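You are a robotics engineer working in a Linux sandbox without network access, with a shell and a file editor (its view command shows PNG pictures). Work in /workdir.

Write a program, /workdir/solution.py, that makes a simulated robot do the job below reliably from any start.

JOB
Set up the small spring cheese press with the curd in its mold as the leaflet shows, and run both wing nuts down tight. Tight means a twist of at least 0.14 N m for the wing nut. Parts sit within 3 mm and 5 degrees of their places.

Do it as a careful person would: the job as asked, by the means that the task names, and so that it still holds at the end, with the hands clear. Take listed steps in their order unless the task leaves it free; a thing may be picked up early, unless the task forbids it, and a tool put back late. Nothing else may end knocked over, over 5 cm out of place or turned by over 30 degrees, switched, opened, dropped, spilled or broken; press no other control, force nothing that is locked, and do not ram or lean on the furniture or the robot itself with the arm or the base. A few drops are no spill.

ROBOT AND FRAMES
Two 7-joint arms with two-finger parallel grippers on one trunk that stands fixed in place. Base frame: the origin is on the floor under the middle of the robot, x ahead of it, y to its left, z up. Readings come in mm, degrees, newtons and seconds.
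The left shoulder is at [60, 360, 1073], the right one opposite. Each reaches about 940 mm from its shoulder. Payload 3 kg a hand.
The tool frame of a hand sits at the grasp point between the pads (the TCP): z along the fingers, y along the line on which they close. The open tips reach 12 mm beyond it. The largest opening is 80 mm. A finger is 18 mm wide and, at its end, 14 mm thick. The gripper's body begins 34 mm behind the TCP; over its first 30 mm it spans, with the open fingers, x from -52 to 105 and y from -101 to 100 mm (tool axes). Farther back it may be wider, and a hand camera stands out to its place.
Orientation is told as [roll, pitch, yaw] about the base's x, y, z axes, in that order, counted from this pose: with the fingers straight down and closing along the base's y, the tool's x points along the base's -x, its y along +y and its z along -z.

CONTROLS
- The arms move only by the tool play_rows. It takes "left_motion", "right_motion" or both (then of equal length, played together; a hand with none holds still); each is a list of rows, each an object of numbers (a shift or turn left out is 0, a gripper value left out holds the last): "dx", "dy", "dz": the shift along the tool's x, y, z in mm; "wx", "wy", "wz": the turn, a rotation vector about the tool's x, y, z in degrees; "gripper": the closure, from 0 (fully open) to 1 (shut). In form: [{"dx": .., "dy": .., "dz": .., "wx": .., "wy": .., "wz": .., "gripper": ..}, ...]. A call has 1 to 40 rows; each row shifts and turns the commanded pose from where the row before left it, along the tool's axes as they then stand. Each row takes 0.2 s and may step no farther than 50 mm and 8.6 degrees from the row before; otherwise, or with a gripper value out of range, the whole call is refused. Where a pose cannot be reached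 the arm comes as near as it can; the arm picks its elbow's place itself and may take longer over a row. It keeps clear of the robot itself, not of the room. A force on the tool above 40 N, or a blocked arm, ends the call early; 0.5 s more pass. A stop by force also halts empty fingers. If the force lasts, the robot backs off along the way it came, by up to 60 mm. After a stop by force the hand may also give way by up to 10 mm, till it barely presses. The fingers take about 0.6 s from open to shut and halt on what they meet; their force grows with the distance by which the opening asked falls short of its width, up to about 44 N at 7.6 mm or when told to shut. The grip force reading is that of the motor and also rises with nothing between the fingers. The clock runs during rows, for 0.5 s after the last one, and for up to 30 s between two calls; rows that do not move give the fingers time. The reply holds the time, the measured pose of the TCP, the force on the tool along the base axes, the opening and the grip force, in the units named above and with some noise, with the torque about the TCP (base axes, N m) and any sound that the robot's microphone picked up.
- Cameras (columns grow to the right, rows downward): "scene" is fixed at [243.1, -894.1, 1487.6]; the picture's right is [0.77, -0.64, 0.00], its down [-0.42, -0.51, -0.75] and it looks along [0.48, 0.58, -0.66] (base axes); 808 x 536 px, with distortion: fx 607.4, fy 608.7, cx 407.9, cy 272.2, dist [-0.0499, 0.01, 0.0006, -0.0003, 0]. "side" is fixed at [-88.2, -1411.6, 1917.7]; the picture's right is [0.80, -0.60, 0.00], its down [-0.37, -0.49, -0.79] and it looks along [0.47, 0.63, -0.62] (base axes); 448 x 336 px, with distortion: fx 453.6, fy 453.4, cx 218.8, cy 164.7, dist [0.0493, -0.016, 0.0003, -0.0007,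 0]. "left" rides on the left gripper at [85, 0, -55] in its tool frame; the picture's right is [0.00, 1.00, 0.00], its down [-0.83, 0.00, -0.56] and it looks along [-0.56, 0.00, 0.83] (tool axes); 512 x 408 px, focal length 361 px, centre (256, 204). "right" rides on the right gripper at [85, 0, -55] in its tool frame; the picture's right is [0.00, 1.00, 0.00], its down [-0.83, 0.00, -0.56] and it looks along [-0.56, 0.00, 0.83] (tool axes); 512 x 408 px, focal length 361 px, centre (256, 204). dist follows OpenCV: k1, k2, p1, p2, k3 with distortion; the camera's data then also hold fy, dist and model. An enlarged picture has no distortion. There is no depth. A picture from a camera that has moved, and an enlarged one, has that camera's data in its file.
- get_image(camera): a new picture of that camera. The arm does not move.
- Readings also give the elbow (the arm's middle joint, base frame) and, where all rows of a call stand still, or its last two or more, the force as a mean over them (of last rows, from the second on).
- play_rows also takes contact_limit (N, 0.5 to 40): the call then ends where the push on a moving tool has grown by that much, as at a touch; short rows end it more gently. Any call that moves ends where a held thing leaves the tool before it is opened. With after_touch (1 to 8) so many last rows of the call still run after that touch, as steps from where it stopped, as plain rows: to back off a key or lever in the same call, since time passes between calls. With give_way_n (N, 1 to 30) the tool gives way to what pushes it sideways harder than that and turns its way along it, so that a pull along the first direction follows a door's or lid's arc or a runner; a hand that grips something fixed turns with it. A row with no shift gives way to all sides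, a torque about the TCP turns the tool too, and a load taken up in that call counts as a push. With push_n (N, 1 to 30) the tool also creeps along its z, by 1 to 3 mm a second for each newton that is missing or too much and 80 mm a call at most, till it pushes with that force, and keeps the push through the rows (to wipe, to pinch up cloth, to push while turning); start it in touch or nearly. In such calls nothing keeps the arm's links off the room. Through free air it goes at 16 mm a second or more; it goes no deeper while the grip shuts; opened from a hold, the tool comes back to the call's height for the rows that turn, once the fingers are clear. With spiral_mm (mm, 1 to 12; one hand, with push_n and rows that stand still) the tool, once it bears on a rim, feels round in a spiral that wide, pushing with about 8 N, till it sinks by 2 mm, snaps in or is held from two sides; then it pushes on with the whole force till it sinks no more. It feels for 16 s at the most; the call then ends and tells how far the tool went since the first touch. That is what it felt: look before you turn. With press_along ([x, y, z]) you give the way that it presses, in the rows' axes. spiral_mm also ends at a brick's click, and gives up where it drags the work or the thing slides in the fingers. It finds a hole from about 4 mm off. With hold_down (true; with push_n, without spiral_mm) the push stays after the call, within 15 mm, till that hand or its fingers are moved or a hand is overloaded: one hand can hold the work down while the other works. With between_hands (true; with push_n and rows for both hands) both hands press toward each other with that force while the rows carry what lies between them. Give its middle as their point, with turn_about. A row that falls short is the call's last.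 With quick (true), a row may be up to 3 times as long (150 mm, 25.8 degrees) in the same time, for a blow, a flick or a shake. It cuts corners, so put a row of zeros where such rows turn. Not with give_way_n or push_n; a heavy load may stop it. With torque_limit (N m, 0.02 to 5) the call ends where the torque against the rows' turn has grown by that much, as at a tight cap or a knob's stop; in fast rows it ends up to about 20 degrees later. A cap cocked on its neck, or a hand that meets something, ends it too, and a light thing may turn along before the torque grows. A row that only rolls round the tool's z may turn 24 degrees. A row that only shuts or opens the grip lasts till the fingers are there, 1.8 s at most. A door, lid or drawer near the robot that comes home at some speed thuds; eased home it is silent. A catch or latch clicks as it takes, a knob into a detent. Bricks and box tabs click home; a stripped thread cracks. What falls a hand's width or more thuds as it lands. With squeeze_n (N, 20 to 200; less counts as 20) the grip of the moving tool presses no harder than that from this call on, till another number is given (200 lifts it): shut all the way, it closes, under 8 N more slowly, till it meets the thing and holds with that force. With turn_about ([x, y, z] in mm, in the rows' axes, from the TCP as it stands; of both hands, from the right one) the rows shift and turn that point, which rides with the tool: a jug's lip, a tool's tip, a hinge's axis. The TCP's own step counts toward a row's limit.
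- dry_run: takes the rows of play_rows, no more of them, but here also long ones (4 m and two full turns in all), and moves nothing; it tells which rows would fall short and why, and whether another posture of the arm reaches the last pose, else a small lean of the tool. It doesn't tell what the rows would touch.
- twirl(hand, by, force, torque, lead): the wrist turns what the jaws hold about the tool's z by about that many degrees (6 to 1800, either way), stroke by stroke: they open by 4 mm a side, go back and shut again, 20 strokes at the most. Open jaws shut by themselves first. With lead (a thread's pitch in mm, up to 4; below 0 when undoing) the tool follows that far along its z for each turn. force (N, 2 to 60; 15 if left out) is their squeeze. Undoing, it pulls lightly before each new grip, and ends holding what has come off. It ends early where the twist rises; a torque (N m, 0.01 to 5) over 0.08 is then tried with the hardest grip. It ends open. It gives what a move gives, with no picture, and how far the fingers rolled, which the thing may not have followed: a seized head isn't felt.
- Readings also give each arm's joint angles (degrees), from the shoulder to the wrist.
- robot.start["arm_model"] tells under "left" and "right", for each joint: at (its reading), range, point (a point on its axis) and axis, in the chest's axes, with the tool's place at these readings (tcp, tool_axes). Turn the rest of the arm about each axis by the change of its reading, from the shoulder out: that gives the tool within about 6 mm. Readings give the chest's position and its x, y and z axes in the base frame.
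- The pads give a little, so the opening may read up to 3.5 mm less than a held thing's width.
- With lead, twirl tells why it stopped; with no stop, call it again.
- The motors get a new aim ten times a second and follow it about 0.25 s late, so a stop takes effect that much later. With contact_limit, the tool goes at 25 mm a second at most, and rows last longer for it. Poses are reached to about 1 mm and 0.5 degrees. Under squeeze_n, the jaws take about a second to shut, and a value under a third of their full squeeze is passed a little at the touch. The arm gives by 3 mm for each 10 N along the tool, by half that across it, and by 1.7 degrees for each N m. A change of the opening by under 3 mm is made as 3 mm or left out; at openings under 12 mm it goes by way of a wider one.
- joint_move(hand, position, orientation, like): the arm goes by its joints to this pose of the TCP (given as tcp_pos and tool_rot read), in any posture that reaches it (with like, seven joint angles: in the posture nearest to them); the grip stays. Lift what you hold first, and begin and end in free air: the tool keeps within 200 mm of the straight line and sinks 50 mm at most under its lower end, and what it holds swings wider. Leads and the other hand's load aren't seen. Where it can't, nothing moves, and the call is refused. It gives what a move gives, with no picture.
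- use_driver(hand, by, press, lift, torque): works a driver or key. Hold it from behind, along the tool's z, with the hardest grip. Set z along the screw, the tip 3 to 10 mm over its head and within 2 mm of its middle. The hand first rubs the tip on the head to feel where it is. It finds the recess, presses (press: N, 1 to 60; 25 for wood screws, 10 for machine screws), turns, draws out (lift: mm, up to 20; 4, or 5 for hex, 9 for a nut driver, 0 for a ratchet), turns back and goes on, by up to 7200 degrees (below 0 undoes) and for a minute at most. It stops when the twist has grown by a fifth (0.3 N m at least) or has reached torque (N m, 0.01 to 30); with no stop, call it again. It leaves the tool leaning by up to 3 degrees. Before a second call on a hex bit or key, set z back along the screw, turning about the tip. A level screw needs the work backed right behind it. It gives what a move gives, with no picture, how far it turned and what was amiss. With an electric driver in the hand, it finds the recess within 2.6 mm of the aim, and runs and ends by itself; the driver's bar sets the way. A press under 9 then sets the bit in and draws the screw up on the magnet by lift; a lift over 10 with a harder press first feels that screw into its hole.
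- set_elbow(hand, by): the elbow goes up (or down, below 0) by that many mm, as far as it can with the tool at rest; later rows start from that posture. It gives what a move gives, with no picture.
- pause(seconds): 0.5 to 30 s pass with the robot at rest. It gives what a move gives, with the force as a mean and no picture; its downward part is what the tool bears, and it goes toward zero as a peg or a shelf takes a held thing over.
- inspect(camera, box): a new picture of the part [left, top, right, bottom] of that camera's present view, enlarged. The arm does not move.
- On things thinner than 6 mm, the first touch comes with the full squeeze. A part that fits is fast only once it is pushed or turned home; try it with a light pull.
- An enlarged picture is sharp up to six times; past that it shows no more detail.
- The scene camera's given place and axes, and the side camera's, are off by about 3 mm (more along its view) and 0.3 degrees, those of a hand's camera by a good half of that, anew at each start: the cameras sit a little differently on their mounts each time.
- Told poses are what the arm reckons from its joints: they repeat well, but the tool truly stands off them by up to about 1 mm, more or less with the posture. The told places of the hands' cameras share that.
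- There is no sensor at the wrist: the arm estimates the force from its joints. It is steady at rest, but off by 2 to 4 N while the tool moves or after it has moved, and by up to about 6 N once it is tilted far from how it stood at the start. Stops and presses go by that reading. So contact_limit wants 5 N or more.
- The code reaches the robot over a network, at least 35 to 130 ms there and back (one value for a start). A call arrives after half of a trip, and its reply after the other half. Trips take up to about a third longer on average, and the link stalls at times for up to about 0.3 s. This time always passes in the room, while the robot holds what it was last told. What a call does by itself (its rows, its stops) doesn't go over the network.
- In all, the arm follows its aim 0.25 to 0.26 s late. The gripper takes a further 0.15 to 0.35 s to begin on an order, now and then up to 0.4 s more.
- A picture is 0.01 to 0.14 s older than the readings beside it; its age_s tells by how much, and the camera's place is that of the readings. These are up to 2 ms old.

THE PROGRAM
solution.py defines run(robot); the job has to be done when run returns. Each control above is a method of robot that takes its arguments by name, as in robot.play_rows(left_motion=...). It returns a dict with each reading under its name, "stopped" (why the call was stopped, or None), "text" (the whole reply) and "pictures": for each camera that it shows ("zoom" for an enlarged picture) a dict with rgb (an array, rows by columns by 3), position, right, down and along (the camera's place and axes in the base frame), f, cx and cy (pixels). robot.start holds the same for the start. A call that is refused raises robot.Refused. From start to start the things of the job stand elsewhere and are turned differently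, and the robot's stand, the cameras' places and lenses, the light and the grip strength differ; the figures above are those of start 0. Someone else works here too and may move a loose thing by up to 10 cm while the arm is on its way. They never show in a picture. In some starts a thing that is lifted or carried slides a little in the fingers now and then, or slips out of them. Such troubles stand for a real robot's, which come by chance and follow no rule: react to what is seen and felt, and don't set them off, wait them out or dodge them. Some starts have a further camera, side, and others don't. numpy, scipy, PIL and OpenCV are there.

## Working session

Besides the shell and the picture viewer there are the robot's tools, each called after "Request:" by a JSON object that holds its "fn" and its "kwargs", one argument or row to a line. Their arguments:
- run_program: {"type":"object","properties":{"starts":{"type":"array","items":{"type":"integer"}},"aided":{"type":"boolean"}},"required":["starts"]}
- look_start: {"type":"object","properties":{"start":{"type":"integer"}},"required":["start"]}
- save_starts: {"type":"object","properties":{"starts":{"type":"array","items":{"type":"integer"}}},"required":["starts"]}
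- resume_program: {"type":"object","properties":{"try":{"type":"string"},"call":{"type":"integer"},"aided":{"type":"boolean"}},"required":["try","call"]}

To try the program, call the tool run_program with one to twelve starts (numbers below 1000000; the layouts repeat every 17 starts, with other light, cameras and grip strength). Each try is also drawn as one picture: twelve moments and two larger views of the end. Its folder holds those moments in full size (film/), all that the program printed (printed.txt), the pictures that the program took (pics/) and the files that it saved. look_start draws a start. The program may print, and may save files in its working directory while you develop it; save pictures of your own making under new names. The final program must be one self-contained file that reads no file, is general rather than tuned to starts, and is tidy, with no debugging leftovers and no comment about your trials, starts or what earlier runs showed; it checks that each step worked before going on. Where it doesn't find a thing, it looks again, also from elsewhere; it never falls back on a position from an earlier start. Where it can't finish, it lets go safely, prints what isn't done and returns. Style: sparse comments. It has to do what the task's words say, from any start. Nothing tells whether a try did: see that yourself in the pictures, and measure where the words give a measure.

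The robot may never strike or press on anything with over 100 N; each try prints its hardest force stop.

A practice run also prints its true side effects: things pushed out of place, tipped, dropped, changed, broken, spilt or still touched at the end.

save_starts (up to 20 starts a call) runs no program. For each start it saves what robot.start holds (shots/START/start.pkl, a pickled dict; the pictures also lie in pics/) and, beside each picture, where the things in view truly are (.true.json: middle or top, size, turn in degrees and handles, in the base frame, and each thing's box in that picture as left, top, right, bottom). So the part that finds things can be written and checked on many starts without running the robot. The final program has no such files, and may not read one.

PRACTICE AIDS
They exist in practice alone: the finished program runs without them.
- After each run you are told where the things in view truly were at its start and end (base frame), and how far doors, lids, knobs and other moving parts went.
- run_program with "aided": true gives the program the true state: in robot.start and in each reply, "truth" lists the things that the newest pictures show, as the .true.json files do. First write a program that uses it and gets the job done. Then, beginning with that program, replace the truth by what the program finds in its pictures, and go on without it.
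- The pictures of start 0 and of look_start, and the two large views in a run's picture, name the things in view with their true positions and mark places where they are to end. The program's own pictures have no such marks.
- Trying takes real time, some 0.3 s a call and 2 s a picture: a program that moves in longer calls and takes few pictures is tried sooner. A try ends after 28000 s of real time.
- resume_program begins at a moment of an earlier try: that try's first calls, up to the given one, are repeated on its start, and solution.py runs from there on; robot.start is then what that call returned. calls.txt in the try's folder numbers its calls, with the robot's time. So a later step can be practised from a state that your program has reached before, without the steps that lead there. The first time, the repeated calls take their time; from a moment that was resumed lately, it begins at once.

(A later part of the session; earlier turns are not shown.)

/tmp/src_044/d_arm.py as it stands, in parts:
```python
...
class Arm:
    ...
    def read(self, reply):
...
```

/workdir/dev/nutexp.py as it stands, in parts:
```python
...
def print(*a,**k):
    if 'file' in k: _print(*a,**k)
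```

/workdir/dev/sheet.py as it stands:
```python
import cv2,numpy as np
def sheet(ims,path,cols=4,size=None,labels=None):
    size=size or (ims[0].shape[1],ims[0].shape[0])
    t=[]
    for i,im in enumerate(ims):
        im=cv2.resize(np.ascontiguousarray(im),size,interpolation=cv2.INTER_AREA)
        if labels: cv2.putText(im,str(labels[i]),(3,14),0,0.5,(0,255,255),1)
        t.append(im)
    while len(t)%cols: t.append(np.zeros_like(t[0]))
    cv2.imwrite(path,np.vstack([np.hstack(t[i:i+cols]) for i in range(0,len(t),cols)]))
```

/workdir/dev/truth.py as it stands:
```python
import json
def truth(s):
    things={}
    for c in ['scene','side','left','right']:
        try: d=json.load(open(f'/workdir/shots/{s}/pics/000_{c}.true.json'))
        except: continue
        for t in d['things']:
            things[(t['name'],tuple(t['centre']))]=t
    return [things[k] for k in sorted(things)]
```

```bash
cd /workdir; f() { grep -v "elbow raised" | sed "s/ q \[.*//" | cut -c1-170; }; sed -n '/== curd/,/SEARCH/p' runs/047_start84/log.txt | f | head -60; for s in 84 87 88 89; do echo == $s; grep -E "TRUTH|OFF" runs/047_start$s/log.txt | grep -vE "look|TRUTH base|cup0|spring0|washer0|spring1" | cut -c1-140; done
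```

```text
  367 == curd
  367   plan curd n73 right grasp 1.3 [ 838.4 -335.6  790.4] y0 s4.4 open 64 -> final 0.9 [ 710.5 -131.2  797.7] y-9 s4.0 fall 40.8 lean 0 0.1s
  378   guide #27 mold 0.49 [ 710.7 -131.7  765.7] y6 l0.4 moved [-0.14 -0.44  0.66] 
  378   plan curd n73 right grasp 0.8 [ 838.4 -335.5  790.4] y-15 s4.8 open 64 -> final 0.9 [ 710.3 -131.7  798.4] y-9 s4.0 fall 40.8 lean 0 0.1s
  385   recognise #28 curd 0.39 [ 839.2 -335.5  756.5] y0 l0.7 mid [ 839.  -335.4  777.5] moved [ 0.2  0.6 -0.9]
  385   plan curd n72 right grasp 0.2 [ 838.5 -335.2  789.5] y-15 s4.6 open 64 -> final 0.9 [ 710.3 -131.7  798.4] y-9 s4.0 fall 40.8 lean 0 0.1s
  388   confirm moved [ 0.16 -0.11 -0.07]
  390     grip 63.5 r [ 840.5 -337.   844.3] y-15 s4.8 err [ 1.9 -1.7  2.4] F [-0.8, 0.3, 0.4] M -0.2 w 64.0 0.1
  396     lowered True 0.6 over the level F [ 0.7  0.  -1.5]
  397     grip 44.3 r [ 838.9 -335.9  790.1] y-15 s4.6 err [ 2.3 -1.8  2.5] F [0.6, 0.0, -1.5] M -0.07 w 44.8 2.0
  399   CURD False 44.8 1.4
  400     grip 63.5 r [ 838.9 -335.9  790.1] y-15 s4.6 err [0. 0. 0.] F [0.8, 0.0, -1.5] M -0.08 w 63.6 0.1
  400 TROUBLE the jaws did not close on the curd as they should
  407   plan curd n72 right grasp 0.9 [ 838.9 -335.8  789.4] y75 s4.0 open 64 -> final 1.0 [ 710.5 -132.   798.4] y51 s4.0 fall 40.8 lean 0 0.2s
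  414   guide #30 mold 0.52 [ 710.5 -131.6  765.8] y6 l0.2 moved [-0.26  0.13  0.19] 
  414   plan curd n72 right grasp 1.2 [ 838.9 -335.8  789.4] y75 s4.0 open 64 -> final 1.0 [ 710.2 -131.9  798.6] y51 s4.0 fall 40.8 lean 0 0.1s
  420   recognise #31 curd 0.49 [ 839.2 -335.8  756.5] y0 l0.5 mid [ 839.1 -336.   777.5] moved [-0.1 -0.5  0.1]
  420   plan curd n72 right grasp 0.4 [ 838.7 -337.3  789.4] y75 s12.5 open 64 -> final 1.3 [ 709.7 -132.6  798.5] y51 s12.0 fall 42.0 lean 0 0.1s
  423   confirm moved [-0.06 -0.06  0.04]
  425     grip 63.5 r [ 838.2 -337.   841.5] y75 s12.6 err [-0.4  0.2 -0.2] F [0.5, 2.7, -1.8] M -0.02 w 63.6 0.0
  430     lowered True 0.2 over the level F [0.6 0.3 0.1]
  431     STOP r [ 838.6 -337.6  789.9] y75 s12.6 err [-0.4  0.1 -0.3] F [0.7, -0.1, 0.6] M 0.12 w 38.6 12.8
  431     grip 43.3 r [ 838.6 -337.6  789.9] y75 s12.6 err [0. 0. 0.] F [0.7, -0.1, 0.6] M 0.12 w 38.6 12.8
  433   CURD True 40.2 17.1
  435   feel #33 curd 0.46 shift [ 1.05 -0.06 11.7 ] turn [ 0.4  0.4 -0.4] w 37.6 10.7
  435   plan curd n1 right grasp 0.0 [ 838.1 -337.4  814.3] y75 s12.7 open 0 -> final 1.3 [ 708.6 -134.   810.7] y50 s12.4 fall 29.9 lean 0 0.0s
  435   plan curd n1 right grasp 0.0 [ 838.1 -337.4  814.3] y75 s12.7 open 0 -> final 1.3 [ 708.6 -134.   810.7] y50 s12.4 fall 29.9 lean 0 0.0s
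  441 TROUBLE the curd has left the hand
  445     grip 49.2 r [ 708.4 -134.1  882.2] y50 s12.6 err [-0.2 -0.1 -0.5] F [1.7, -0.5, 1.4] M -0.02 w 49.2 0.0
  453   seatfit #34 base 0.60 [ 709.6 -132.1  745.6] y21 l0.0
  462   seatfit #35 curd 0.26 [ 708.1 -130.   767.3] y21 l1.3
  462   seated True curd [-2.34  1.64  1.74] lean 1.3
  462   TRUTH curd base [ 709. -132.] 21.0 dish(0,1) mold(1,1)
  463 CHECKPOINT curd time 463.0 real 601
  463 == follower
  463   plan follower n38 right grasp 1.1 [ 809.9 -430.8  792.4] y120 s3.7 open 30 -> final 0.1 [ 710.1 -131.4  839.6] y156 s4.0 fall 0.0 lean 0 0.0s
  471   guide #36 mold 0.50 [ 710.4 -131.5  765.7] y6 l0.2 moved [-0.04  0.13 -0.13] 
  471   plan follower n38 right grasp 0.8 [ 809.7 -430.9  792.4] y150 s3.7 open 30 -> final 0.0 [ 710.  -131.3  839.4] y156 s4.0 fall 0.0 lean 0 0.0s
  476   recognise #37 follower 0.58 [ 809.7 -431.1  757.8] y0 l0.2 mid [ 809.8 -431.1  773.3] moved [-0.3 -0.1 -2.6]
  476   plan follower n36 right grasp 0.2 [ 809.5 -430.9  789.8] y150 s3.8 open 30 -> final 0.0 [ 710.  -131.3  839.4] y156 s4.0 fall 0.0 lean 0 0.0s
  479   confirm moved [-0.01 -0.04 -0.04]
  481     grip 30.0 r [ 808.4 -431.5  833.5] y150 s3.8 err [-1.  -0.6  0.5] F [1.2, 2.5, 0.3] M -0.11 w 30.0 0.1
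  485     lowered True -0.5 over the level F [ 0.2  1.4 -1. ]
  487     grip 0.0 r [ 809.1 -430.7  789.4] y150 s3.8 err [-1.   0.3  0.8] F [0.2, 1.3, -0.9] M -0.12 w 14.8 26.3
  488   feel #39 follower 0.71 shift [-0.18 -0.07 -0.18] turn [ 0.  -0.3  0. ] w 14.8 25.5
  488   plan follower n1 right grasp 0.0 [ 809.4 -431.5  814.1] y150 s3.7 open 0 -> final 0.1 [ 709.7 -131.2  838.9] y156 s4.4 fall 0.5 lean 0 0.0s
  488   plan follower n1 right grasp 0.0 [ 809.4 -431.5  814.1] y150 s3.7 open 0 -> final 0.1 [ 709.7 -131.2  838.9] y156 s4.4 fall 0.5 lean 0 0.0s
  495   feel #40 follower 0.71 shift [ 0.01 -0.    0.1 ] turn [0.1 0.2 0. ] w 14.8 26.5
  499     lowered True 0.3 over the level F [ 0.1  2.1 -0.6]
  501     lowered True -0.3 over the level F [ 0.1  3.2 -0.1]
  502     grip 23.8 r [ 709.4 -130.8  839.3] y156 s4.1 err [-0.4  0.4  0.1] F [0.1, 3.2, 0.3] M -0.14 w 23.8 0.2
  511   seatfit #41 follower 0.09 [ 710.6 -129.6  810. ] y6 l3.9
  511   recognise #42 follower 0.14 [ 710.1 -131.6  813.1] y6 l0.1 mid [ 710.1 -131.5  828.6] moved [-0.4 -0.9  3.1]
  511   seated False follower [0.15 1.83 2.52] lean 3.9
  511 TROUBLE the follower is not where it was
  522   seatfit #43 base 0.64 [ 709.3 -132.7  745.5] y21 l0.0
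  528   seatfit #44 follower 0.07 [ 710.1 -131.6  805.5] y21 l0.6
  528   recognise #45 follower 0.09 [ 707.4 -128.   807.3] y21 l16.3 mid [ 709.5 -131.8  822.2] moved [-0.8 -0.1  1.2]
  528   seated False follower [-0.29 -0.16 -1.96] lean 0.6
  528 SEARCH follower [ 710.58 -129.63  809.97]
== 84
  314   TRUTH dish base [ 709. -132.] 21.0 dish(0,1)
  365   TRUTH mold base [ 709. -132.] 21.0 dish(0,1) mold(1,1)
  462   TRUTH curd base [ 709. -132.] 21.0 dish(0,1) mold(1,1)
== 87
  319   TRUTH dish base [ 681. -189.] 9.0 dish(0,1)
  367   TRUTH mold base [ 681. -189.] 9.0 dish(0,1) mold(0,2)
  457   TRUTH curd base [ 681. -189.] 9.0 dish(0,1) mold(-1,2) curd(-1,1)
  504   TRUTH follower base [ 681. -189.] 9.0 dish(0,1) mold(-1,2) curd(-1,1) foll(-1,2)
  511   OFF #42 [-1.05  1.65  0.  ] 0.56
  540   OFF #44 [0.19 0.17 0.  ] 0.55
  540   TRUTH centre base [ 681. -189.] 9.0 dish(0,1) mold(1,1) curd(-1,1) foll(0,2)
  619   TRUTH pusher base [ 681. -189.] 9.0 dish(0,1) mold(1,1) curd(-1,1) foll(0,1) push(0,1)
  674   TRUTH bar base [ 681. -189.] 9.0 dish(0,1) mold(1,1) curd(-1,1) foll(0,1) push(0,1) cros(0,0)
  782   TRUTH cup1 base [ 681. -189.] 9.0 dish(0,1) mold(1,1) curd(-1,1) foll(0,1) push(0,1) cros(0,0)
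  990   TRUTH washer1 base [ 681. -189.] 9.0 dish(0,1) mold(1,1) curd(-1,1) foll(0,1) push(0,1) cros(0,0)
 1177   TRUTH nut0 base [ 679. -190.] 8.0 dish(0,1) mold(1,1) curd(-1,1) foll(0,1) push(1,1) cros(1,0)
 1297   TRUTH nut1 base [ 679. -190.] 8.0 dish(0,1) mold(1,0) curd(-1,1) foll(0,0) push(1,1) cros(1,0)
 1394   TRUTH run_down base [ 677. -191.] 8.0 dish(0,1) mold(0,0) curd(-1,0) foll(0,0) push(0,0) cros(0,-1)
 1481   TRUTH run_down base [ 677. -192.] 8.0 dish(0,1) mold(1,0) curd(-1,1) foll(0,1) push(1,1) cros(0,0)
 1527   TRUTH tight0 base [ 679. -196.] 3.0 dish(0,1) mold(1,1) curd(-1,1) foll(0,1) push(0,1) cros(0,0)
== 88
  355   TRUTH dish base [ 716. -180.] -41.0 dish(-1,-1)
  407   TRUTH mold base [ 716. -180.] -41.0 dish(-1,-1) mold(0,-1)
  463   TRUTH curd base [ 716. -180.] -41.0 dish(-1,-1) mold(-1,-1) curd(-3,0)
  511   TRUTH follower base [ 716. -180.] -41.0 dish(-1,-1) mold(-1,-1) curd(-3,0) foll(-1,-1)
  519   OFF #43 [-0.97 -1.31  0.  ] 0.44
  545   OFF #45 [-0.36  0.02  0.  ] 0.45
  545   TRUTH centre base [ 716. -180.] -41.0 dish(-1,-1) mold(-1,0) curd(-2,0) foll(-1,0)
  647   TRUTH pusher base [ 716. -180.] -41.0 dish(-1,-1) mold(-1,0) curd(-2,0) foll(-1,0) push(-1,-1)
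  704   TRUTH bar base [ 716. -180.] -42.0 dish(0,-1) mold(0,0) curd(-2,-1) foll(0,-1) push(0,-1) cros(1,-1)
  829   TRUTH cup1 base [ 716. -180.] -42.0 dish(0,-1) mold(0,0) curd(-2,-1) foll(0,-1) push(0,-1) cros(1,-1)
 1052   TRUTH washer1 base [ 716. -180.] -42.0 dish(0,-1) mold(0,0) curd(-2,-1) foll(0,-1) push(0,-1) cros(1,-1)
 1118   TRUTH nut0 base [ 716. -179.] -41.0 dish(-1,-2) mold(-1,-1) curd(-2,-1) foll(-1,-1) push(-1,-2) cros(0,-1)
 1296   TRUTH nut1 base [ 716. -180.] -41.0 dish(-1,-1) mold(-1,0) curd(-2,-1) foll(-1,-1) push(-1,-1) cros(0,0)
 1395   TRUTH run_down base [ 715. -179.] -41.0 dish(0,-1) mold(0,-1) curd(-2,-1) foll(-1,-1) push(0,-1) cros(1,-1)
 1468   TRUTH run_down base [ 715. -179.] -41.0 dish(0,-1) mold(0,0) curd(-2,-1) foll(0,-1) push(0,-1) cros(1,0)
 1506   TRUTH tight0 base [ 712. -185.] -47.0 dish(-1,-2) mold(-1,-1) curd(-2,-1) foll(-1,-1) push(-1,-2) cros(0,-1)
 1596   TRUTH run_down base [ 712. -187.] -48.0 dish(-1,-2) mold(-1,-1) curd(-2,-1) foll(-1,-1) push(-1,-2) cros(0,-1)
 1679   TRUTH run_down base [ 711. -188.] -48.0 dish(0,-1) mold(0,-1) curd(-2,-1) foll(0,-1) push(0,-1) cros(1,-1)
 1718   TRUTH tight1 base [ 712. -187.] -48.0 dish(-1,-2) mold(-1,-1) curd(-2,-1) foll(-1,-1) push(-1,-2) cros(0,-1)
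== 89
  407   TRUTH dish base [ 704. -168.] 173.0 dish(0,-2)
  461   TRUTH mold base [ 704. -168.] 173.0 dish(0,-2) mold(1,-2)
  507   TRUTH curd base [ 704. -168.] 173.0 dish(0,-1) mold(0,0) curd(-2,1)
  553   TRUTH follower base [ 704. -168.] 173.0 dish(0,-1) mold(0,0) curd(-2,1) foll(-1,0)
  560   OFF #48 [-0.9   0.52  0.  ] 0.46
  560   TRUTH centre base [ 704. -168.] 173.0 dish(0,-1) mold(0,0) curd(-2,1) foll(-1,0)
  672   TRUTH pusher base [ 704. -168.] 173.0 dish(0,-1) mold(0,0) curd(-2,1) foll(0,0) push(0,0)
  726   TRUTH bar base [ 704. -168.] 173.0 dish(0,-1) mold(-1,0) curd(-2,1) foll(-1,0) push(0,1) cros(0,-1)
  883   TRUTH cup1 base [ 704. -168.] 173.0 dish(0,-1) mold(-1,0) curd(-2,1) foll(-1,0) push(0,1) cros(0,-1)
 1112   TRUTH washer1 base [ 704. -169.] 173.0 dish(0,0) mold(-1,1) curd(-2,2) foll(-1,1) push(-1,2) cros(0,0)
 1169   TRUTH nut0 base [ 704. -169.] 173.0 dish(0,0) mold(-1,1) curd(-2,2) foll(-1,1) push(-1,2) cros(0,0)
 1293   TRUTH nut1 base [ 704. -169.] 173.0 dish(0,0) mold(0,1) curd(-2,2) foll(-1,1) push(0,2) cros(0,0)
 1388   TRUTH run_down base [ 704. -169.] 173.0 dish(0,-1) mold(-1,0) curd(-2,1) foll(-1,1) push(0,2) cros(0,-1)
 1457   TRUTH run_down base [ 704. -169.] 173.0 dish(0,-1) mold(-1,0) curd(-2,1) foll(-1,1) push(-1,2) cros(0,-1)
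 1492   TRUTH tight0 base [ 703. -169.] 173.0 dish(0,-1) mold(0,0) curd(-2,1) foll(0,1) push(0,2) cros(0,-1)
 1578   TRUTH run_down base [ 704. -170.] 173.0 dish(-1,-1) mold(-1,0) curd(-2,1) foll(-1,1) push(-1,2) cros(-1,-1)
 1654   TRUTH run_down base [ 703. -170.] 173.0 dish(0,-1) mold(0,0) curd(-1,1) foll(0,1) push(0,2) cros(0,-1)
 1686   TRUTH tight1 base [ 707. -152.] 159.0 dish(0,-1) mold(-1,0) curd(-2,1) foll(-1,0) push(0,1) cros(0,-1)
```

```bash
cd /workdir && f() { grep -v "elbow raised" | cut -c1-200; }; grep " 431 " runs/047_start84/log.txt | cut -c90-400; sed -n '/== tight0/,$p' runs/047_start87/log.txt | grep -E "==|no reach|TROUBLE|SHORT|PRESS|seated|elbow" | cut -c1-200 | head -40; echo; sed -n '/== base/,/CHECKPOINT base/p' runs/047_start89/log.txt | f | sed "s/ q \[.*//" | head -40
```

```text
 M 0.12 w 38.6 12.8 q [-11, 64, 18, 63, -5, 51, -75] ['stopped in row 1 (right hand): the held thing left the tool; the commanded pose is now the measured one']
M 0.12 w 38.6 12.8 q [-11, 64, 18, 63, -5, 51, -75] ['stopped in row 1 (right hand): the held thing left the tool; the commanded pose is now the measured one']
 1301 == tight0
 1304   seated True nut [0.   0.   1.59] lean 0.8
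 1404     elbow raised from [99, -21, -86, 149, 26, 10, 103] to [98, -11, -83, 146, 52, 17, 84]
 1407     elbow raised from [123, -18, -115, 134, 35, 20, 91] to [131, -14, -124, 133, 43, 23, 86]
 1407   seated True nut [ 0.    0.   -3.38] lean 0.5
 1417     elbow raised from [137, -22, -119, 121, -26, 49, -21] to [143, -19, -125, 122, -21, 48, -24]
 1486     elbow raised from [149, -43, -109, 97, -45, 85, -9] to [160, -30, -127, 99, -31, 78, -17]
 1489     elbow raised from [162, -54, -124, 66, -49, 92, -26] to [162, -53, -124, 66, -49, 92, -26]
 1489   PRESS turned -0.7
 1493     elbow raised from [149, -44, -117, 95, -46, 80, -15] to [159, -35, -132, 96, -35, 74, -21]
 1496     elbow raised from [144, -31, -115, 114, -37, 70, -11] to [153, -23, -126, 115, -29, 66, -17]
 1496   seated True nut [ 0.    0.   -5.04] lean 1.6
 1503     elbow raised from [129, -33, -108, 120, -39, 55, -62] to [158, -15, -141, 121, -13, 46, -79]
 1524     elbow raised from [155, -34, -120, 98, -36, 80, -14] to [160, -30, -127, 99, -31, 78, -17]
 1527     elbow raised from [162, -54, -123, 65, -50, 93, -26] to [162, -54, -123, 65, -50, 93, -26]
 1527   PRESS turned -4.7
 1529 == tight1
 1529     no reach right ['[ 782.9 -188.7  953.1] y60 s15.1']
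 1529     no reach right ['[ 663.5 -217.  1013.1] y60 s0.0', '[ 782.9 -188.7  953.1] y60 s15.1']
 1529     no reach right ['[ 450. -450. 1080.] y0 s0.0', '[ 782.9 -188.7  953.1] y60 s15.1']
 1529     no reach right ['[ 782.9 -188.7  953.1] y60 s15.1']
 1531     elbow raised from [162, -54, -123, 65, -50, 93, -26] to [162, -54, -123, 65, -50, 93, -26]
 1531   seated True nut [0.   0.   2.09] lean 0.7
 1531 TROUBLE the arm finds no way there
 1537     no reach right ['[ 782.9 -188.7  953.1] y60 s15.1']
 1537     no reach right ['[ 663.5 -217.  1013.1] y60 s0.0', '[ 782.9 -188.7  953.1] y60 s15.1']
 1537     no reach right ['[ 450. -450. 1080.] y0 s0.0', '[ 782.9 -188.7  953.1] y60 s15.1']
 1537     no reach right ['[ 782.9 -188.7  953.1] y60 s15.1']
 1539     elbow raised from [162, -54, -123, 65, -50, 93, -26] to [162, -54, -123, 65, -50, 93, -26]
 1539   seated True nut [0.   0.   2.09] lean 0.7
 1539 TROUBLE the arm finds no way there
 1543     no reach right ['[ 782.9 -188.7  953.1] y60 s15.1']
 1543     no reach right ['[ 663.5 -217.  1013.1] y60 s0.0', '[ 782.9 -188.7  953.1] y60 s15.1']
 1543     no reach right ['[ 450. -450. 1080.] y0 s0.0', '[ 782.9 -188.7  953.1] y60 s15.1']
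 1543     no reach right ['[ 782.9 -188.7  953.1] y60 s15.1']
 1544     elbow raised from [162, -54, -123, 65, -50, 93, -26] to [162, -54, -123, 65, -50, 93, -26]
 1544   seated True nut [0.   0.   2.09] lean 0.7
 1544 TROUBLE the arm finds no way there
 1548     no reach right ['[ 782.9 -188.7  953.1] y60 s15.1']
 1548     no reach right ['[ 663.5 -217.  1013.1] y60 s0.0', '[ 782.9 -188.7  953.1] y60 s15.1']

  117 == base
  117   haul from cost 19.2 ('[ 777.8 -196.6  743.8] y14 l0.0', '[ 712.4 -161.8  743.8] y-10 l0.0', '1.0') 0.5s
  117   plan nut n0 none 0.0s
  125   recognise #5 nut 0.61 [644.  -25.3 755.7] y-150 l96.3 mid [639.2 -16.3 754.5] moved [-0.1 -0.1  0.7]
  125   plan nut n12 left grasp 4.2 [639.5 -19.  763.9] y29 s13.5 open 28 -> stage 1.5 [678.   -5.4 771.6] y165 s4.0 fall 0.0 lean 90 2.0s
  132   recognise #6 nut 0.53 [643.8 -25.6 755.5] y-150 l96.5 mid [639.  -16.5 754.4] moved [-0.2 -0.2 -0.2]
  132   plan nut n8 left grasp 4.1 [639.3 -19.2 763.9] y29 s13.6 open 28 -> stage 1.5 [678.   -5.3 771.7] y165 s4.0 fall 0.0 lean 90 1.0s
  136   confirm moved [-0.01 -0.01 -0.09]
  137     grip 28.4 l [639.9 -19.  809.2] y29 s13.7 err [0.6 0.1 0.4] F [0.2, 1.7, 2.7] M 0.21 w 28.8 0.0
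  143     lowered False 2.2 over the level F [-0.7  0.5  5.7]
  144     grip 0.0 l [639.3 -20.5 766.1] y29 s13.6 err [ 0.9 -0.6  2.4] F [-2.3, 0.3, 7.1] M 0.08 w 14.0 15.0
  146     grip 0.0 l [639.4 -20.7 766.1] y29 s13.5 err [ 1.  -0.8  2.4] F [-1.7, -0.5, 7.5] M 0.12 w 13.7 28.0
  147   feel #8 nut 0.33 shift [2.55 0.1  0.05] turn [-1.4 17.3  1.3] w 13.7 27.6
  147   plan nut n1 left grasp 0.0 [638.8 -19.7 788.7] y29 s13.3 open 0 -> stage 1.6 [676.3   7.2 774.3] y165 s0.0 fall 0.0 lean 89 0.7s
  162   feel #9 nut 0.40 shift [-0.71  0.19  0.42] turn [ 0.8 -1.4  1.8] w 13.7 28.1
  166     lowered False 2.4 over the level F [-0.7 -0.2  4.9]
  167     grip 22.7 l [677.2   6.9 777.1] y167 s1.4 err [ 0.1 -0.6  1.8] F [0.6, -1.1, 1.3] M 0.32 w 22.7 0.1
  175   recognise #10 nut 0.65 [684.1   9.9 764.5] y-29 l90.5 mid [679.1   0.9 764.4] moved [ 0.  -1.4 -0.9]
  175   haul from cost 19.2 ('[ 777.8 -196.6  743.8] y14 l0.0', '[ 703.  -168.2  743.8] y-7 l0.0', '1.0') 0.3s
  175   plan nut n63 left grasp 2.3 [679.    0.7 769. ] y-119 s38.5 open 52 -> stage 3.0 [698.7 -10.2 769.6] y15 s24.0 fall 0.0 lean 28 2.9s
  189   recognise #11 nut 0.68 [684.9   9.4 764.5] y-29 l90.7 mid [679.9   0.3 764.4] moved [ 0.8 -0.6 -0. ]
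  189   plan nut n64 left grasp 1.7 [679.8   0.2 769. ] y-119 s38.7 open 52 -> stage 3.0 [686.7 -10.2 769.6] y15 s24.0 fall 0.0 lean 28 2.8s
  196   confirm moved [-0.01  0.14 -0.17]
  197     grip 52.5 l [680.1   0.6 817.6] y-119 s38.5 err [ 0.3  0.4 -0.3] F [-1.0, -1.7, 0.9] M 0.09 w 51.8 0.0
  201     STOP l [680.   -0.7 771.7] y-119 s38.5 err [ 0.2 -1.   4.9] F [-1.2, -2.5, 2.6] M 0.12 w 51.8 0.0
  201     lowered False 4.9 over the level F [-1.2 -2.5  2.6]
  201 TROUBLE the fingers met something on the way to the nut
  207   haul from cost 19.2 ('[ 777.8 -196.6  743.8] y14 l0.0', '[ 703.  -168.2  743.8] y-7 l0.0', '1.0') 0.4s
  207   plan nut n64 left grasp 1.6 [679.8   0.3 769. ] y-119 s38.5 open 52 -> stage 2.9 [698.6 -10.2 769.6] y15 s24.0 fall 0.0 lean 28 2.3s
  217   recognise #13 nut 0.68 [684.9   9.5 764.7] y-29 l90.8 mid [679.9   0.5 764.5] moved [ 0.  -0.   0.3]
  217   plan nut n66 left grasp 1.7 [679.8   0.3 769. ] y-119 s38.8 open 52 -> stage 3.0 [686.8 -10.2 769.5] y15 s24.0 fall 0.0 lean 28 2.6s
  223   confirm moved [-0.03  0.03  0.11]
  224     grip 52.5 l [679.8   0.3 817.4] y-119 s38.9 err [-0.1  0.  -0.7] F [-0.9, -2.0, 2.2] M 0.22 w 51.8 0.0
  228     STOP l [680.   -0.2 771.8] y-119 s38.9 err [ 0.2 -0.5  4.1] F [-1.1, -1.3, 2.1] M 0.35 w 51.8 0.2
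  228     lowered False 4.7 over the level F [-1.1 -1.3  2.1]
  230     grip 0.0 l [680.   -0.2 771.8] y-119 s38.9 err [ 0.2 -0.5 -0.6] F [-1.0, -1.5, 1.7] M 0.35 w 36.7 16.6
  231     grip 0.0 l [680.   -0.2 771.8] y-119 s38.9 err [ 0.2 -0.5 -0.6] F [-1.0, -1.5, 1.7] M 0.35 w 36.4 27.7
  233   feel #15 nut 0.80 shift [ 0.03  0.01 -0.18] turn [-0.9 -0.6 -1.6] w 36.4 27.2
  233   plan nut n1 left grasp 0.0 [679.6   0.6 796.8] y-119 s39.0 open 0 -> stage 2.9 [684.7 -10.8 770.8] y15 s24.0 fall 0.0 lean 27 1.1s
  243   feel #16 nut 0.77 shift [-0.08  0.03  0.05] turn [-0.9 -0.3 -0.5] w 36.4 27.3
```

```bash
cd /workdir && cat dev/show.py | head -30; cat dev/lib.py; grep -h "seatfit.*curd" runs/04[0-7]_*/log.txt | awk '{print $5}' | sort | tr '\n' ' '; python3 dev/show.py runs/047_start84 35 33
```

```text
# show.py run_dir n1 n2 ... : overlays of dumped views -> /tmp/show.png
import sys; sys.path.insert(0,'/workdir/dev')
from lib import *
run=sys.argv[1]; ims=[]; raw='raw' in sys.argv
for n in [a for a in sys.argv[2:] if a.isdigit()]:
    f=glob.glob(f'{run}/d/{int(n):03d}_*.pkl')[0]; d=load(f)
    for v in d['views']:
        im=overlay(v,[] if raw else [(SHAPES[d['kind']],d['pose'])])
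        cv2.putText(im,'%s %s %.2f'%(n,f.split('/')[-1][4:-4],d['score']),(4,16),0,0.55,(0,0,255),2); ims.append(cv2.resize(im,(448,357),interpolation=cv2.INTER_AREA))
c=min(4,len(ims))
while len(ims)%c: ims.append(np.zeros_like(ims[0]))
cv2.imwrite('/tmp/show.png',np.vstack([np.hstack(ims[i:i+c]) for i in range(0,len(ims),c)]))
import glob,sys,pickle
sys.path.insert(0,'/workdir/dev')
for _f in sorted(glob.glob('/workdir/src/[a-y]_*.py')): exec(compile(open(_f).read(),_f,'exec'))
from sheet import sheet
def mkview(c,covers=()):
    cam=pose(c['position'],Rotation.from_matrix(np.c_[c['right'],c['down'],c['along']]).as_matrix())
    return View(c['rgb'],cam,c['f'],(c['cx']-0.5,c['cy']-0.5),covers)
def overlay(v,items,shift=(0,0),k=1):
    im=v.rgb[...,::-1].copy()
    if k!=1: im=cv2.resize(im,None,fx=k,fy=k,interpolation=cv2.INTER_CUBIC)
    for shape,T in items:
        P,u,n=v.outline(shape,T)
        if not len(P): continue
        u=u+np.array(shift)*(v.f/v.depth(P))[:,None]
        for a in (u+0.5)*k-0.5: cv2.circle(im,(int(a[0]*16),int(a[1]*16)),16,(0,255,0),-1,cv2.LINE_AA,4)
    return im
def unpack(d): return View(d['rgb'],d['camera'],d['f'],d['centre'],[(fingers(round(d["width"])),d['tool'],0.7)])
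from truth import truth
KIND={'cheese mold':'mold','drained curd':'curd','maple follower':'follower','oak crossbar':'bar','press spring':'spring','spring cup':'cup','spring press base':'base','walnut pusher':'pusher','whey dish':'dish','wide washer':'washer','wing nut':'nut','cheese mold board':'mold board','curd board':'curd board'}
def unpack2(p,mount):
    tool=p['camera']@inverse(CAMERA)
    return View(p['rgb'],shifted(p['camera'],tool[:3,:3]@mount),p['f'],p['centre'],[(fingers(round(p["width"])),tool,0.7)])
def survey_views(s):
    d=pickle.load(open(f'/workdir/data/s{s}.pkl','rb'))
    return [unpack2(p,d['mount'][p['side']]) for p in d['survey']]
def unpackv(p):
    cov=[(SHAPES[k] if isinstance(k,str) else fingers(round(k)),T,m) for k,T,m in p['covers']]
    return View(cv2.imdecode(p['png'],1),p['camera'],p['f'],p['centre'],cov)
def load(path):
    d=pickle.load(open(path,'rb')); d['views']=[unpackv(v) for v in d['views']]; return d
def ps(T): return '%s y%.0f l%.1f'%(np.round(T[:3,3],1),bearing(T[:3,0]),lean(T))
def ts(T): return '%s y%.0f s%.1f'%(np.round(T[:3,3],1),wrap(twist(T)),slant(T))
np.set_printoptions(precision=2,suppress=True,linewidth=200)
0.26 0.70 0.72 0.72 0.80 0.80 0.80 0.81 0.81 0.83 0.83 0.84 0.84 0.85 0.87 0.88 0.88 0.88 0.88 0.89 0.90 
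```

View /tmp/show.png

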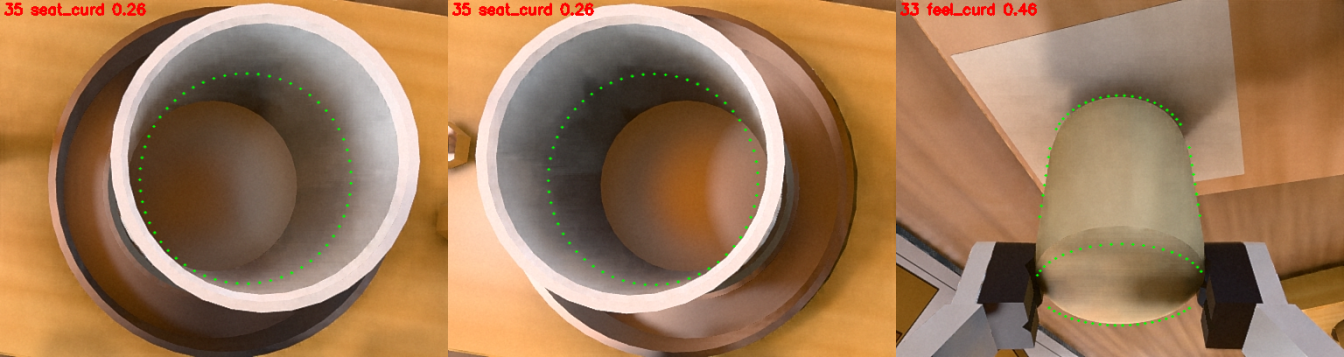

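```bash
cd /workdir && python3 - <<'X'
import cv2,glob,re,json,numpy as np
fs=sorted(glob.glob('runs/046_start89/pics/*_zoom.png'),key=lambda f:int(re.findall(r'(\d+)_zoom',f)[0]))
print(len(fs),[int(re.findall(r'(\d+)_zoom',f)[0]) for f in fs[18:60]])
print(open(fs[30].replace('.png','.json')).read()[:600])
pick=fs[22:34]+fs[-12:]
ims=[]
for f in pick:
    im=cv2.resize(cv2.imread(f),(256,204),interpolation=cv2.INTER_AREA); cv2.putText(im,f.split('/')[-1][:-9],(4,16),0,0.55,(0,0,255),2); ims.append(im)
cv2.imwrite('/tmp/s.png',np.vstack([np.hstack(ims[i:i+6]) for i in range(0,24,6)]))
X
sed -n '100,135p' runs/046_start89/calls.txt | tr '\n' ';' | cut -c1-900; ls runs/046_start89
```

```text
225 [99, 103, 107, 110, 113, 129, 132, 147, 151, 155, 160, 163, 177, 180, 184, 197, 200, 204, 218, 221, 225, 237, 240, 243, 257, 261, 264, 267, 273, 276, 297, 301, 304, 311, 315, 325, 328, 335, 338, 341, 344, 347]
{"position": [558.0, -37.6, 877.3], "right": [-1.0, -0.0067, -0.001], "down": [-0.0067, 0.9996, -0.0286], "along": [0.0012, -0.0286, -0.9996], "f": 729.1, "cx": 505.4, "cy": 135.3, "age_s": 0.041}
100 125.0 s play_rows;101 126.2 s play_rows;102 127.3 s play_rows;103 129.6 s play_rows;104 131.1 s pause;105 132.3 s play_rows;106 133.5 s play_rows;107 134.8 s play_rows;108 136.3 s pause;109 139.3 s dry_run;110 140.4 s play_rows;111 140.5 s inspect;112 140.6 s dry_run;113 141.9 s play_rows;114 141.9 s inspect;115 155.0 s dry_run;116 156.3 s play_rows;117 157.9 s play_rows;118 159.0 s play_rows;119 160.2 s play_rows;120 161.3 s play_rows;121 163.5 s play_rows;122 166.6 s play_rows;123 168.0 s play_rows;124 169.3 s play_rows;125 170.0 s dry_run;126 171.6 s play_rows;127 171.6 s inspect;128 171.7 s dry_run;129 173.2 s play_rows;130 173.2 s inspect;131 177.3 s dry_run;132 180.3 s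 play_rows;133 181.3 s set_elbow;134 181.3 s inspect;135 181.4 s dry_run;
calls.txt
film
film.png
pics
printed.txt
solution.py
```

View /tmp/s.png

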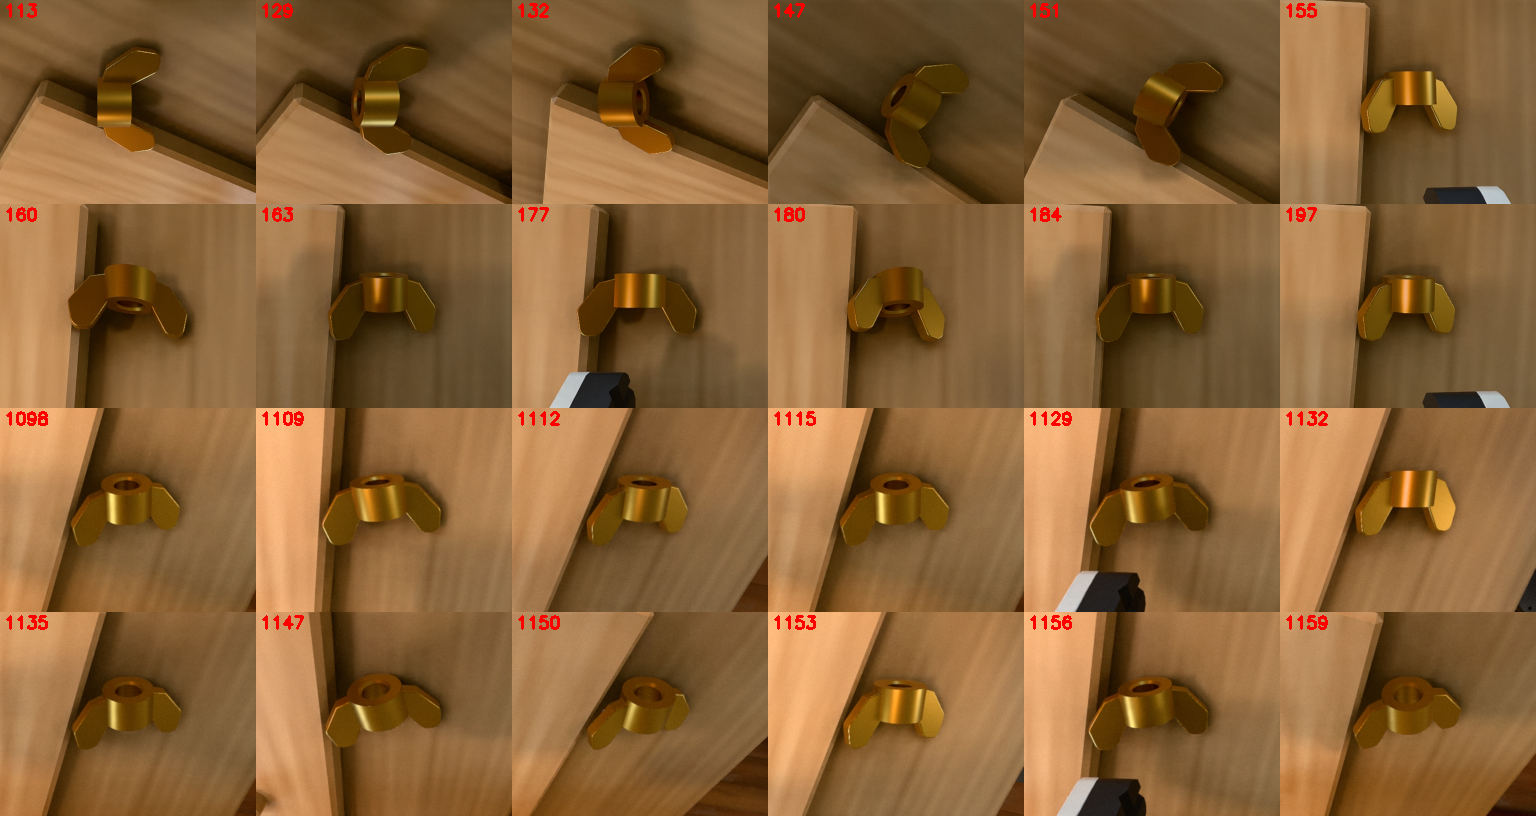

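```bash
cd /workdir && cat src/e_find.py
```

```text
# ---------------------------------------------------------------- finding things

def likeness(kind, tones):
    mean, spread = COLOURS[kind]
    return np.exp(-0.5 * (((tones - np.float32(mean)) / np.float32(spread)) ** 2).sum(-1))


def colour_overlap(kind, T, views):
    """How well the patch of a kind's colour matches the outline of the thing."""
    if kind not in COLOURS:
        return 1.0
    shape, back = SHAPES[kind], inverse(T)
    middle = apply(T, shape.middle)
    grid = np.stack(np.meshgrid(*2 * [np.linspace(-1.25, 1.25, 28)]), -1).reshape(-1, 2) * shape.radius
    both, either = 0.0, 1e-6
    for view in views:
        points = middle + grid @ view.camera[:3, :2].T
        pixels = view.project(points)
        keep = view.inside(pixels) & ~view.covered(points)
        if keep.any():
            beyond = points[keep] + 2 * shape.radius * unit(points[keep] - view.eye)
            inside = shape.hides(apply(back, beyond), apply(back, view.eye), 0.0)
            coloured = np.minimum(likeness(kind, sample(view.tones, pixels[keep][None])[0]) / 0.15, 1)
            both, either = both + np.minimum(inside, coloured).sum(), either + np.maximum(inside, coloured).sum()
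    return both / either


def distance_inside(mask):
    return cv2.distanceTransform(mask.astype(np.uint8), cv2.DIST_L2, 5)


def look_up(grid, origin, points):
    x, y = np.moveaxis(points[..., :2] - origin + 0.5, -1, 0).astype(int)
    return grid[np.clip(y, 0, grid.shape[0] - 1), np.clip(x, 0, grid.shape[1] - 1)]


class Mosaic:
    """Plumb views laid together on level planes, one cell to the mm."""

    def __init__(self, views):
        self.views = views
        eyes = np.array([v.eye[:2] for v in views])
        self.origin = eyes.min(0) - 170
        self.size = (eyes.max(0) + 170 - self.origin).astype(int)
        self.trust = [self.weights(v) for v in views]
        self.last_layer = None, None

    @staticmethod
    def weights(view):
        pixels = np.stack(np.meshgrid(*(np.arange(4, n, 8) for n in view.size)), -1)
        clear = ~view.covered(view.on_level(pixels.reshape(-1, 2), view.eye[2] - 300), 4.0).reshape(pixels.shape[:2])
        weight = clear * np.exp(-((pixels - view.centre) ** 2).sum(-1) / (0.42 * view.f) ** 2)
        weight[[0, -1]] = weight[:, [0, -1]] = 0
        return cv2.resize(weight.astype(np.float32), tuple(view.size))

    def flatten(self, view, image, z, cell=1):
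        corners = np.float32([[0, 0], [1, 0], [1, 1], [0, 1]]) * view.size
        target = (view.on_level(corners, z)[:, :2] - self.origin) / cell
        H = cv2.getPerspectiveTransform(np.float32(corners), np.float32(target))
        return cv2.warpPerspective(image, H, tuple(self.size // cell))

    def layer(self, z):
        """Mean colours and mean edge directions (as doubled angles) at a height."""
        if round(z) != self.last_layer[0]:
            total, weights, ones = 0.0, 0.005, np.ones(3, np.float32)
            for view, trust in zip(self.views, self.trust):
                tones, weight = self.flatten(view, view.tones, z), self.flatten(view, trust, z)[..., None]
                gx, gy = (cv2.Sobel(cv2.GaussianBlur(tones, (0, 0), 0.8), cv2.CV_32F, d, 1 - d) for d in (1, 0))
                power = (gx * gx + gy * gy) @ ones + 0.08
                edges = [(gx * gx - gy * gy) @ ones / power, 2 * gx * gy @ ones / power]
                total, weights = total + weight * np.dstack([tones] + edges), weights + weight
            self.last_layer = round(z), total / weights
        return self.last_layer[1]

    def sharpest_level(self, levels):
        """The height at which the views agree best."""
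        details = [cv2.GaussianBlur(v.tones[..., 0], (0, 0), 1.5) - cv2.GaussianBlur(v.tones[..., 0], (0, 0), 5)
                   for v in self.views]
        details = [np.tanh(d / 0.02) * np.sqrt(t) for d, t in zip(details, self.trust)]

        def agreement(z):
            flat = np.array([self.flatten(v, d, z, 3) for v, d in zip(self.views, details)])
            return (flat.sum(0) ** 2).sum() / (flat ** 2).sum()
        return max(levels, key=agreement)

    def table_top(self, table):
        """How far each cell lies inside the wooden top, clear of floor, leaflet and cloth."""
        tones = cv2.blur(self.layer(table + BOARD)[..., :3], (5, 5))
        wood = (np.abs(tones) < [0.75, 0.2, 0.24]).all(-1) & (tones @ [-1, 3, 0] < 0.65) & tones.any(-1)
        wood = np.pad(cv2.medianBlur(wood.astype(np.uint8), 15), 60)
        closed = (distance_inside(distance_inside(wood == 0) < 55) > 55).astype(np.uint8)
        cv2.floodFill(closed, None, (0, 0), 2)
        top = (closed != 2)[60:-60, 60:-60].astype(np.uint8)
        cold = cv2.medianBlur(((tones[..., 1] < -0.2) | (tones[..., 2] < -0.2)).astype(np.uint8), 7)
        for patch in cv2.findContours(cold, cv2.RETR_EXTERNAL, cv2.CHAIN_APPROX_SIMPLE)[0]:
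            if patch[:, 0, 0].max() > self.size[0] - 12 and len(patch) > 20:
                cv2.fillConvexPoly(top, cv2.convexHull(patch), 0)
        return distance_inside(top)

    def by_colour(self, kind, z):
        like = np.clip(likeness(kind, self.layer(z)[..., :3]) / 0.3 - 0.4, 0, 1)
        size = SHAPES[kind].radius
        return cv2.GaussianBlur(like, (0, 0), size / 2) - cv2.GaussianBlur(like, (0, 0), size * 1.2)

    def by_edges(self, kind, z, yaw):
        shape = SHAPES[kind]
        cell = 1 + int(shape.radius / 45)
        edges = cv2.resize(self.layer(z)[..., 3:], None, fx=1 / cell, fy=1 / cell, interpolation=cv2.INTER_AREA)
        points, tangents = shape.edges(2000 * UP)
        top = np.abs(points[:, 2] - RIMS[kind][0]) < 2
        points, tangents = (a[top] @ turn(UP, yaw).T for a in (points, tangents))
        half = int(np.abs(points[:, :2]).max() / cell) + 3
        kernel = np.zeros((2 * half + 1, 2 * half + 1, 2), np.float32)
        doubled = 2 * np.arctan2(tangents[:, 0], -tangents[:, 1])
        x, y = np.round(points[:, :2] / cell + half).astype(int).T
        np.add.at(kernel, (y, x), np.c_[np.cos(doubled), np.sin(doubled)] / len(points))
        kernel = cv2.GaussianBlur(kernel, (0, 0), 0.6)
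        match = sum(cv2.filter2D(edges[..., i], -1, kernel[..., i], borderType=cv2.BORDER_CONSTANT) for i in (0, 1))
        return cv2.resize(match, tuple(self.size))

    def spots(self, kind, table):
        """The likely places for a kind of thing, best first: point, turn, the floor if that is told, and strength."""
        shape = SHAPES[kind]
        rim, floors = RIMS.get(kind, (0, []))
        yaws = [0] if shape.round else range(-180, 0, 3)
        maps = [((self.by_edges(kind, table + floor + rim, yaw), table + floor + rim, yaw, table + floor)
                 for floor in floors for yaw in yaws)]
        if kind in COLOURS:
            z = table + 6 + 0.6 * shape.height
            maps.append([(self.by_colour(kind, z), z, 0, None)])
        gap = int(min(0.8 * shape.radius, 40))
        peaks = []
        for strength, z, yaw, floor in itertools.chain(*maps):
            highest = strength == cv2.dilate(strength, np.ones((gap, gap), np.uint8))
            for y, x in np.argwhere(highest & (strength > 0.1)):
                peaks.append((-strength[y, x], np.r_[self.origin + [x, y], z], yaw, floor))
        kept = []
        for strength, point, yaw, floor in sorted(peaks, key=lambda p: p[0]):
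            if all(length((point - other)[:2]) > gap for other in kept):
                kept.append(point)
                yield point, yaw, floor, -strength


def colour_middle(kind, point, views):
    """The middle of the patch of a kind's colour near a point."""
    reach = 1.6 * SHAPES[kind].radius
    cells = point + np.stack(np.meshgrid(*2 * [np.linspace(-reach, reach, 41)], [0]), -1).reshape(-1, 3)
    like = np.mean([np.clip(likeness(kind, sample(v.tones, v.project(cells)[None])[0]) / 0.3 - 0.4, 0, 1) for v in views], axis=0)
    for _ in range(4):
        weight = like ** 2 * np.exp(-((cells - point) ** 2).sum(1) / (0.8 * reach) ** 2) + 1e-6
        point = weight @ cells / weight.sum()
    return point


def resting_poses(kind, point, floors, yaw=0.0):
    """The ways in which a thing may rest with its middle over a point."""
    shape = SHAPES[kind]
    for tilt, floor in itertools.product(LEANS.get(kind, [0]), floors):
        if kind not in LEANS or (shape.round and tilt % 180 == 0):
            yaws = [yaw]
        else:
            yaws = range(0, 360 if tilt % 180 else 180, 30 if tilt > 45 or not shape.round else 60)
        for R in (turn(UP, y) @ turn([1, 0, 0], tilt) for y in yaws):
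            position = np.r_[point[:2], 0] - R @ shape.middle
            position[2] = floor - (shape.corners @ R.T)[:, 2].min() if tilt else floor
            yield pose(position, R)


def lowest(kind, T):
    return apply(T, SHAPES[kind].corners)[:, 2].min()


def identify(kind, starts, views, coarsest=3.0, floor=-np.inf, shaded=False):
    """The best pose of a thing from several guesses, and how well the pictures bear it out."""
    def overlap(fit):
        return 1.0 if shaded else colour_overlap(kind, fit.pose, views)

    def merit(fit):
        sunk = max(floor - 1.5 - lowest(kind, fit.pose), 0)
        return max(fit.gain, 0.01) * overlap(fit) * (1.15 if lean(fit.pose) < 45 else 1) / (1 + sunk)
    pixel = min(v.depth(starts[0][:3, 3]) / v.f for v in views)
    scales = [s for s in (3.0, 2.0, 1.2, 0.7, 0.4, 0.25) if 0.6 * pixel < s <= coarsest]
    height = 0.02 if kind == 'base' else 1.2 if np.isfinite(floor) else 3
    loose = np.multiply((8, 8, height, 0.001, 0.001, 12) if kind in PLATFORMS else (8, 8, height, 8, 8, 12), coarsest / 3)
    starts = [raised(T, max(floor - lowest(kind, T), 0)) for T in starts]
    best = best_fit([Fit(SHAPES[kind], T, views, loose) for T in starts], scales, merit)
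    return best.pose, best.score * overlap(best) ** 0.5


class Terrain:
    """The height of everything on the table, one cell to the mm."""

    def __init__(self, origin, ground, things):
        tops = np.zeros_like(ground)
        for corners in sorted((apply(t.pose, s.corners) for t in things for s in t.shape.solids), key=lambda c: c[:, 2].max()):
            outline = cv2.convexHull(np.int32(16 * (corners[:, :2] - origin)))
            cv2.fillConvexPoly(tops, outline, float(corners[:, 2].max()), shift=4)
        self.origin, self.maps = origin, {0: np.maximum(tops, ground)}

    def height(self, points, margin=0):
        """The greatest height within a margin of each point."""
        if margin not in self.maps:
            square = round(0.41 * margin)
            grown = cv2.dilate(self.maps[0], np.ones((2 * square + 1,) * 2, np.uint8))
            self.maps[margin] = cv2.dilate(grown, cv2.getStructuringElement(cv2.MORPH_CROSS, (3, 3)), iterations=margin - square)
        return look_up(self.maps[margin], self.origin, points)

    def gap(self, points, margin):
        return (points[..., 2] - self.height(points, margin)).min(-1)

    def headroom(self, arm, tools, widths, margin=0):
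        """How far each tool pose could sink before the hand or the arm met something."""
        tips, links = np.vstack([fingers(round(w)).skin(4) for w in widths]), arm.links(tools)
        return np.min([self.gap(apply_all(tools, tips), 2 + margin), self.gap(apply_all(tools, PALM.skin(12)), 7 + margin) - 2,
                       self.gap(links, 35) - 58, self.gap(links, 60) - 30], axis=0)


class Scene:
    """What is known to stand on the table."""

    def __init__(self, mosaic):
        self.things, self.reserved = [], []
        self.table = float(mosaic.sharpest_level(range(650, 850, 3))) - BOARD
        self.origin, self.top = mosaic.origin, mosaic.table_top(self.table)
        # The leaflet and whatever else lies beyond the bare top count as a steep bank.
        behind = np.arange(self.top.shape[1]) > np.argwhere(self.top > 0)[:, 1].mean()
        self.bank = np.float32(np.minimum(2.5 * distance_inside(self.top == 0), 200) * behind)

    def inland(self, points):
        return look_up(self.top, self.origin, points)

    def on_table(self, T):
        return pose(np.r_[T[:2, 3], self.table], turn(UP, bearing(T[:3, 0])))

    def level(self):
        """Corrects the table's height by the things that have been seen from close by."""
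        close = [t for t in self.things if t.kind in HARD_TO_SEE]
        gaps = [min(lowest(t.kind, t.pose) - self.floors(t.middle, 12), key=abs) for t in close]
        rise = np.clip(np.median(gaps + [0.5]), -3, 3)
        self.table += rise
        for thing in self.things:
            thing.pose = raised(thing.pose, 0 if thing in close else rise)

    def all(self, kind):
        return [t for t in self.things if t.kind == kind]

    def loose(self, kind):
        return [t for t in self.all(kind) if not t.placed]

    def missing(self):
        return [kind for kind in STOCK if len(self.all(kind)) < STOCK[kind]]

    def placed(self, kind, rod):
        return next((t for t in self.all(kind) if t.placed and (rod is None or self.nearest_rod(t) == rod)), None)

    def nearest_rod(self, thing):
        return int(apply(inverse(self.base.pose), thing.middle)[0] > 0) if STOCK[thing.kind] == 2 else None

    @property
    def base(self):
        return self.all('base')[0]

    def rod(self, index):
        return Thing('rod', self.base.pose @ pose([*RODS[index], ROD_TOP]))

    def press(self):
        """The base and all that stands on it."""
        feet = np.array([(*t.middle[:2], self.table + RECESS / 2) for t in self.things])
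        return [t for t, gap in zip(self.things, self.base.distance(feet)) if gap < 0]

    def move_press(self, move):
        for thing in self.press():
            thing.pose = move @ thing.pose

    def terrain(self, without=(), also=()):
        return Terrain(self.origin, self.bank + np.float32(self.table), [t for t in self.things if t not in without] + list(also))

    def covers(self, point, without=()):
        return [(t.shape, t.pose, -0.8) for t in self.things
                if t not in without and length(t.middle - point) < t.shape.radius + 90]

    def floors(self, point, spread):
        """The heights of what lies under and round a point."""
        column = np.r_[point[:2], self.table] + np.vstack([np.zeros((1, 3)), ring(spread, 0, count=8)[0]])
        heights = np.full(len(column), self.table)
        for thing in self.things:
            if thing.kind in PLATFORMS:
                top = thing.pose[2, 3] + RIMS[thing.kind][0]
                heights[thing.distance(column + (top - 6 - self.table) * UP) < 0] = top
        return heights

    def candidates(self, kind, mosaic, count):
        """Poses and scores of things of a kind that are not known yet, best first."""
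        shape = SHAPES[kind]
        free = (spot for spot in mosaic.spots(kind, self.table)
                if self.inland(spot[0]) > 6 and not any(t.claims(kind, spot[0]) for t in self.things))
        found = []
        for point, yaw, floor, strength in itertools.islice(free, count):
            views = sorted((v for v in mosaic.views if v.sees(point)), key=lambda v: length((v.eye - point)[:2]))
            if views:
                floors = [floor] if floor else np.unique(self.floors(point, 0.6 * shape.radius))
                T, score = identify(kind, list(resting_poses(kind, point, floors, yaw)), views[:3 if shape.radius < 60 else 5])
                found.append((score * strength, T, score))
        return [f[1:] for f in sorted(found, key=lambda f: -f[0])]
```

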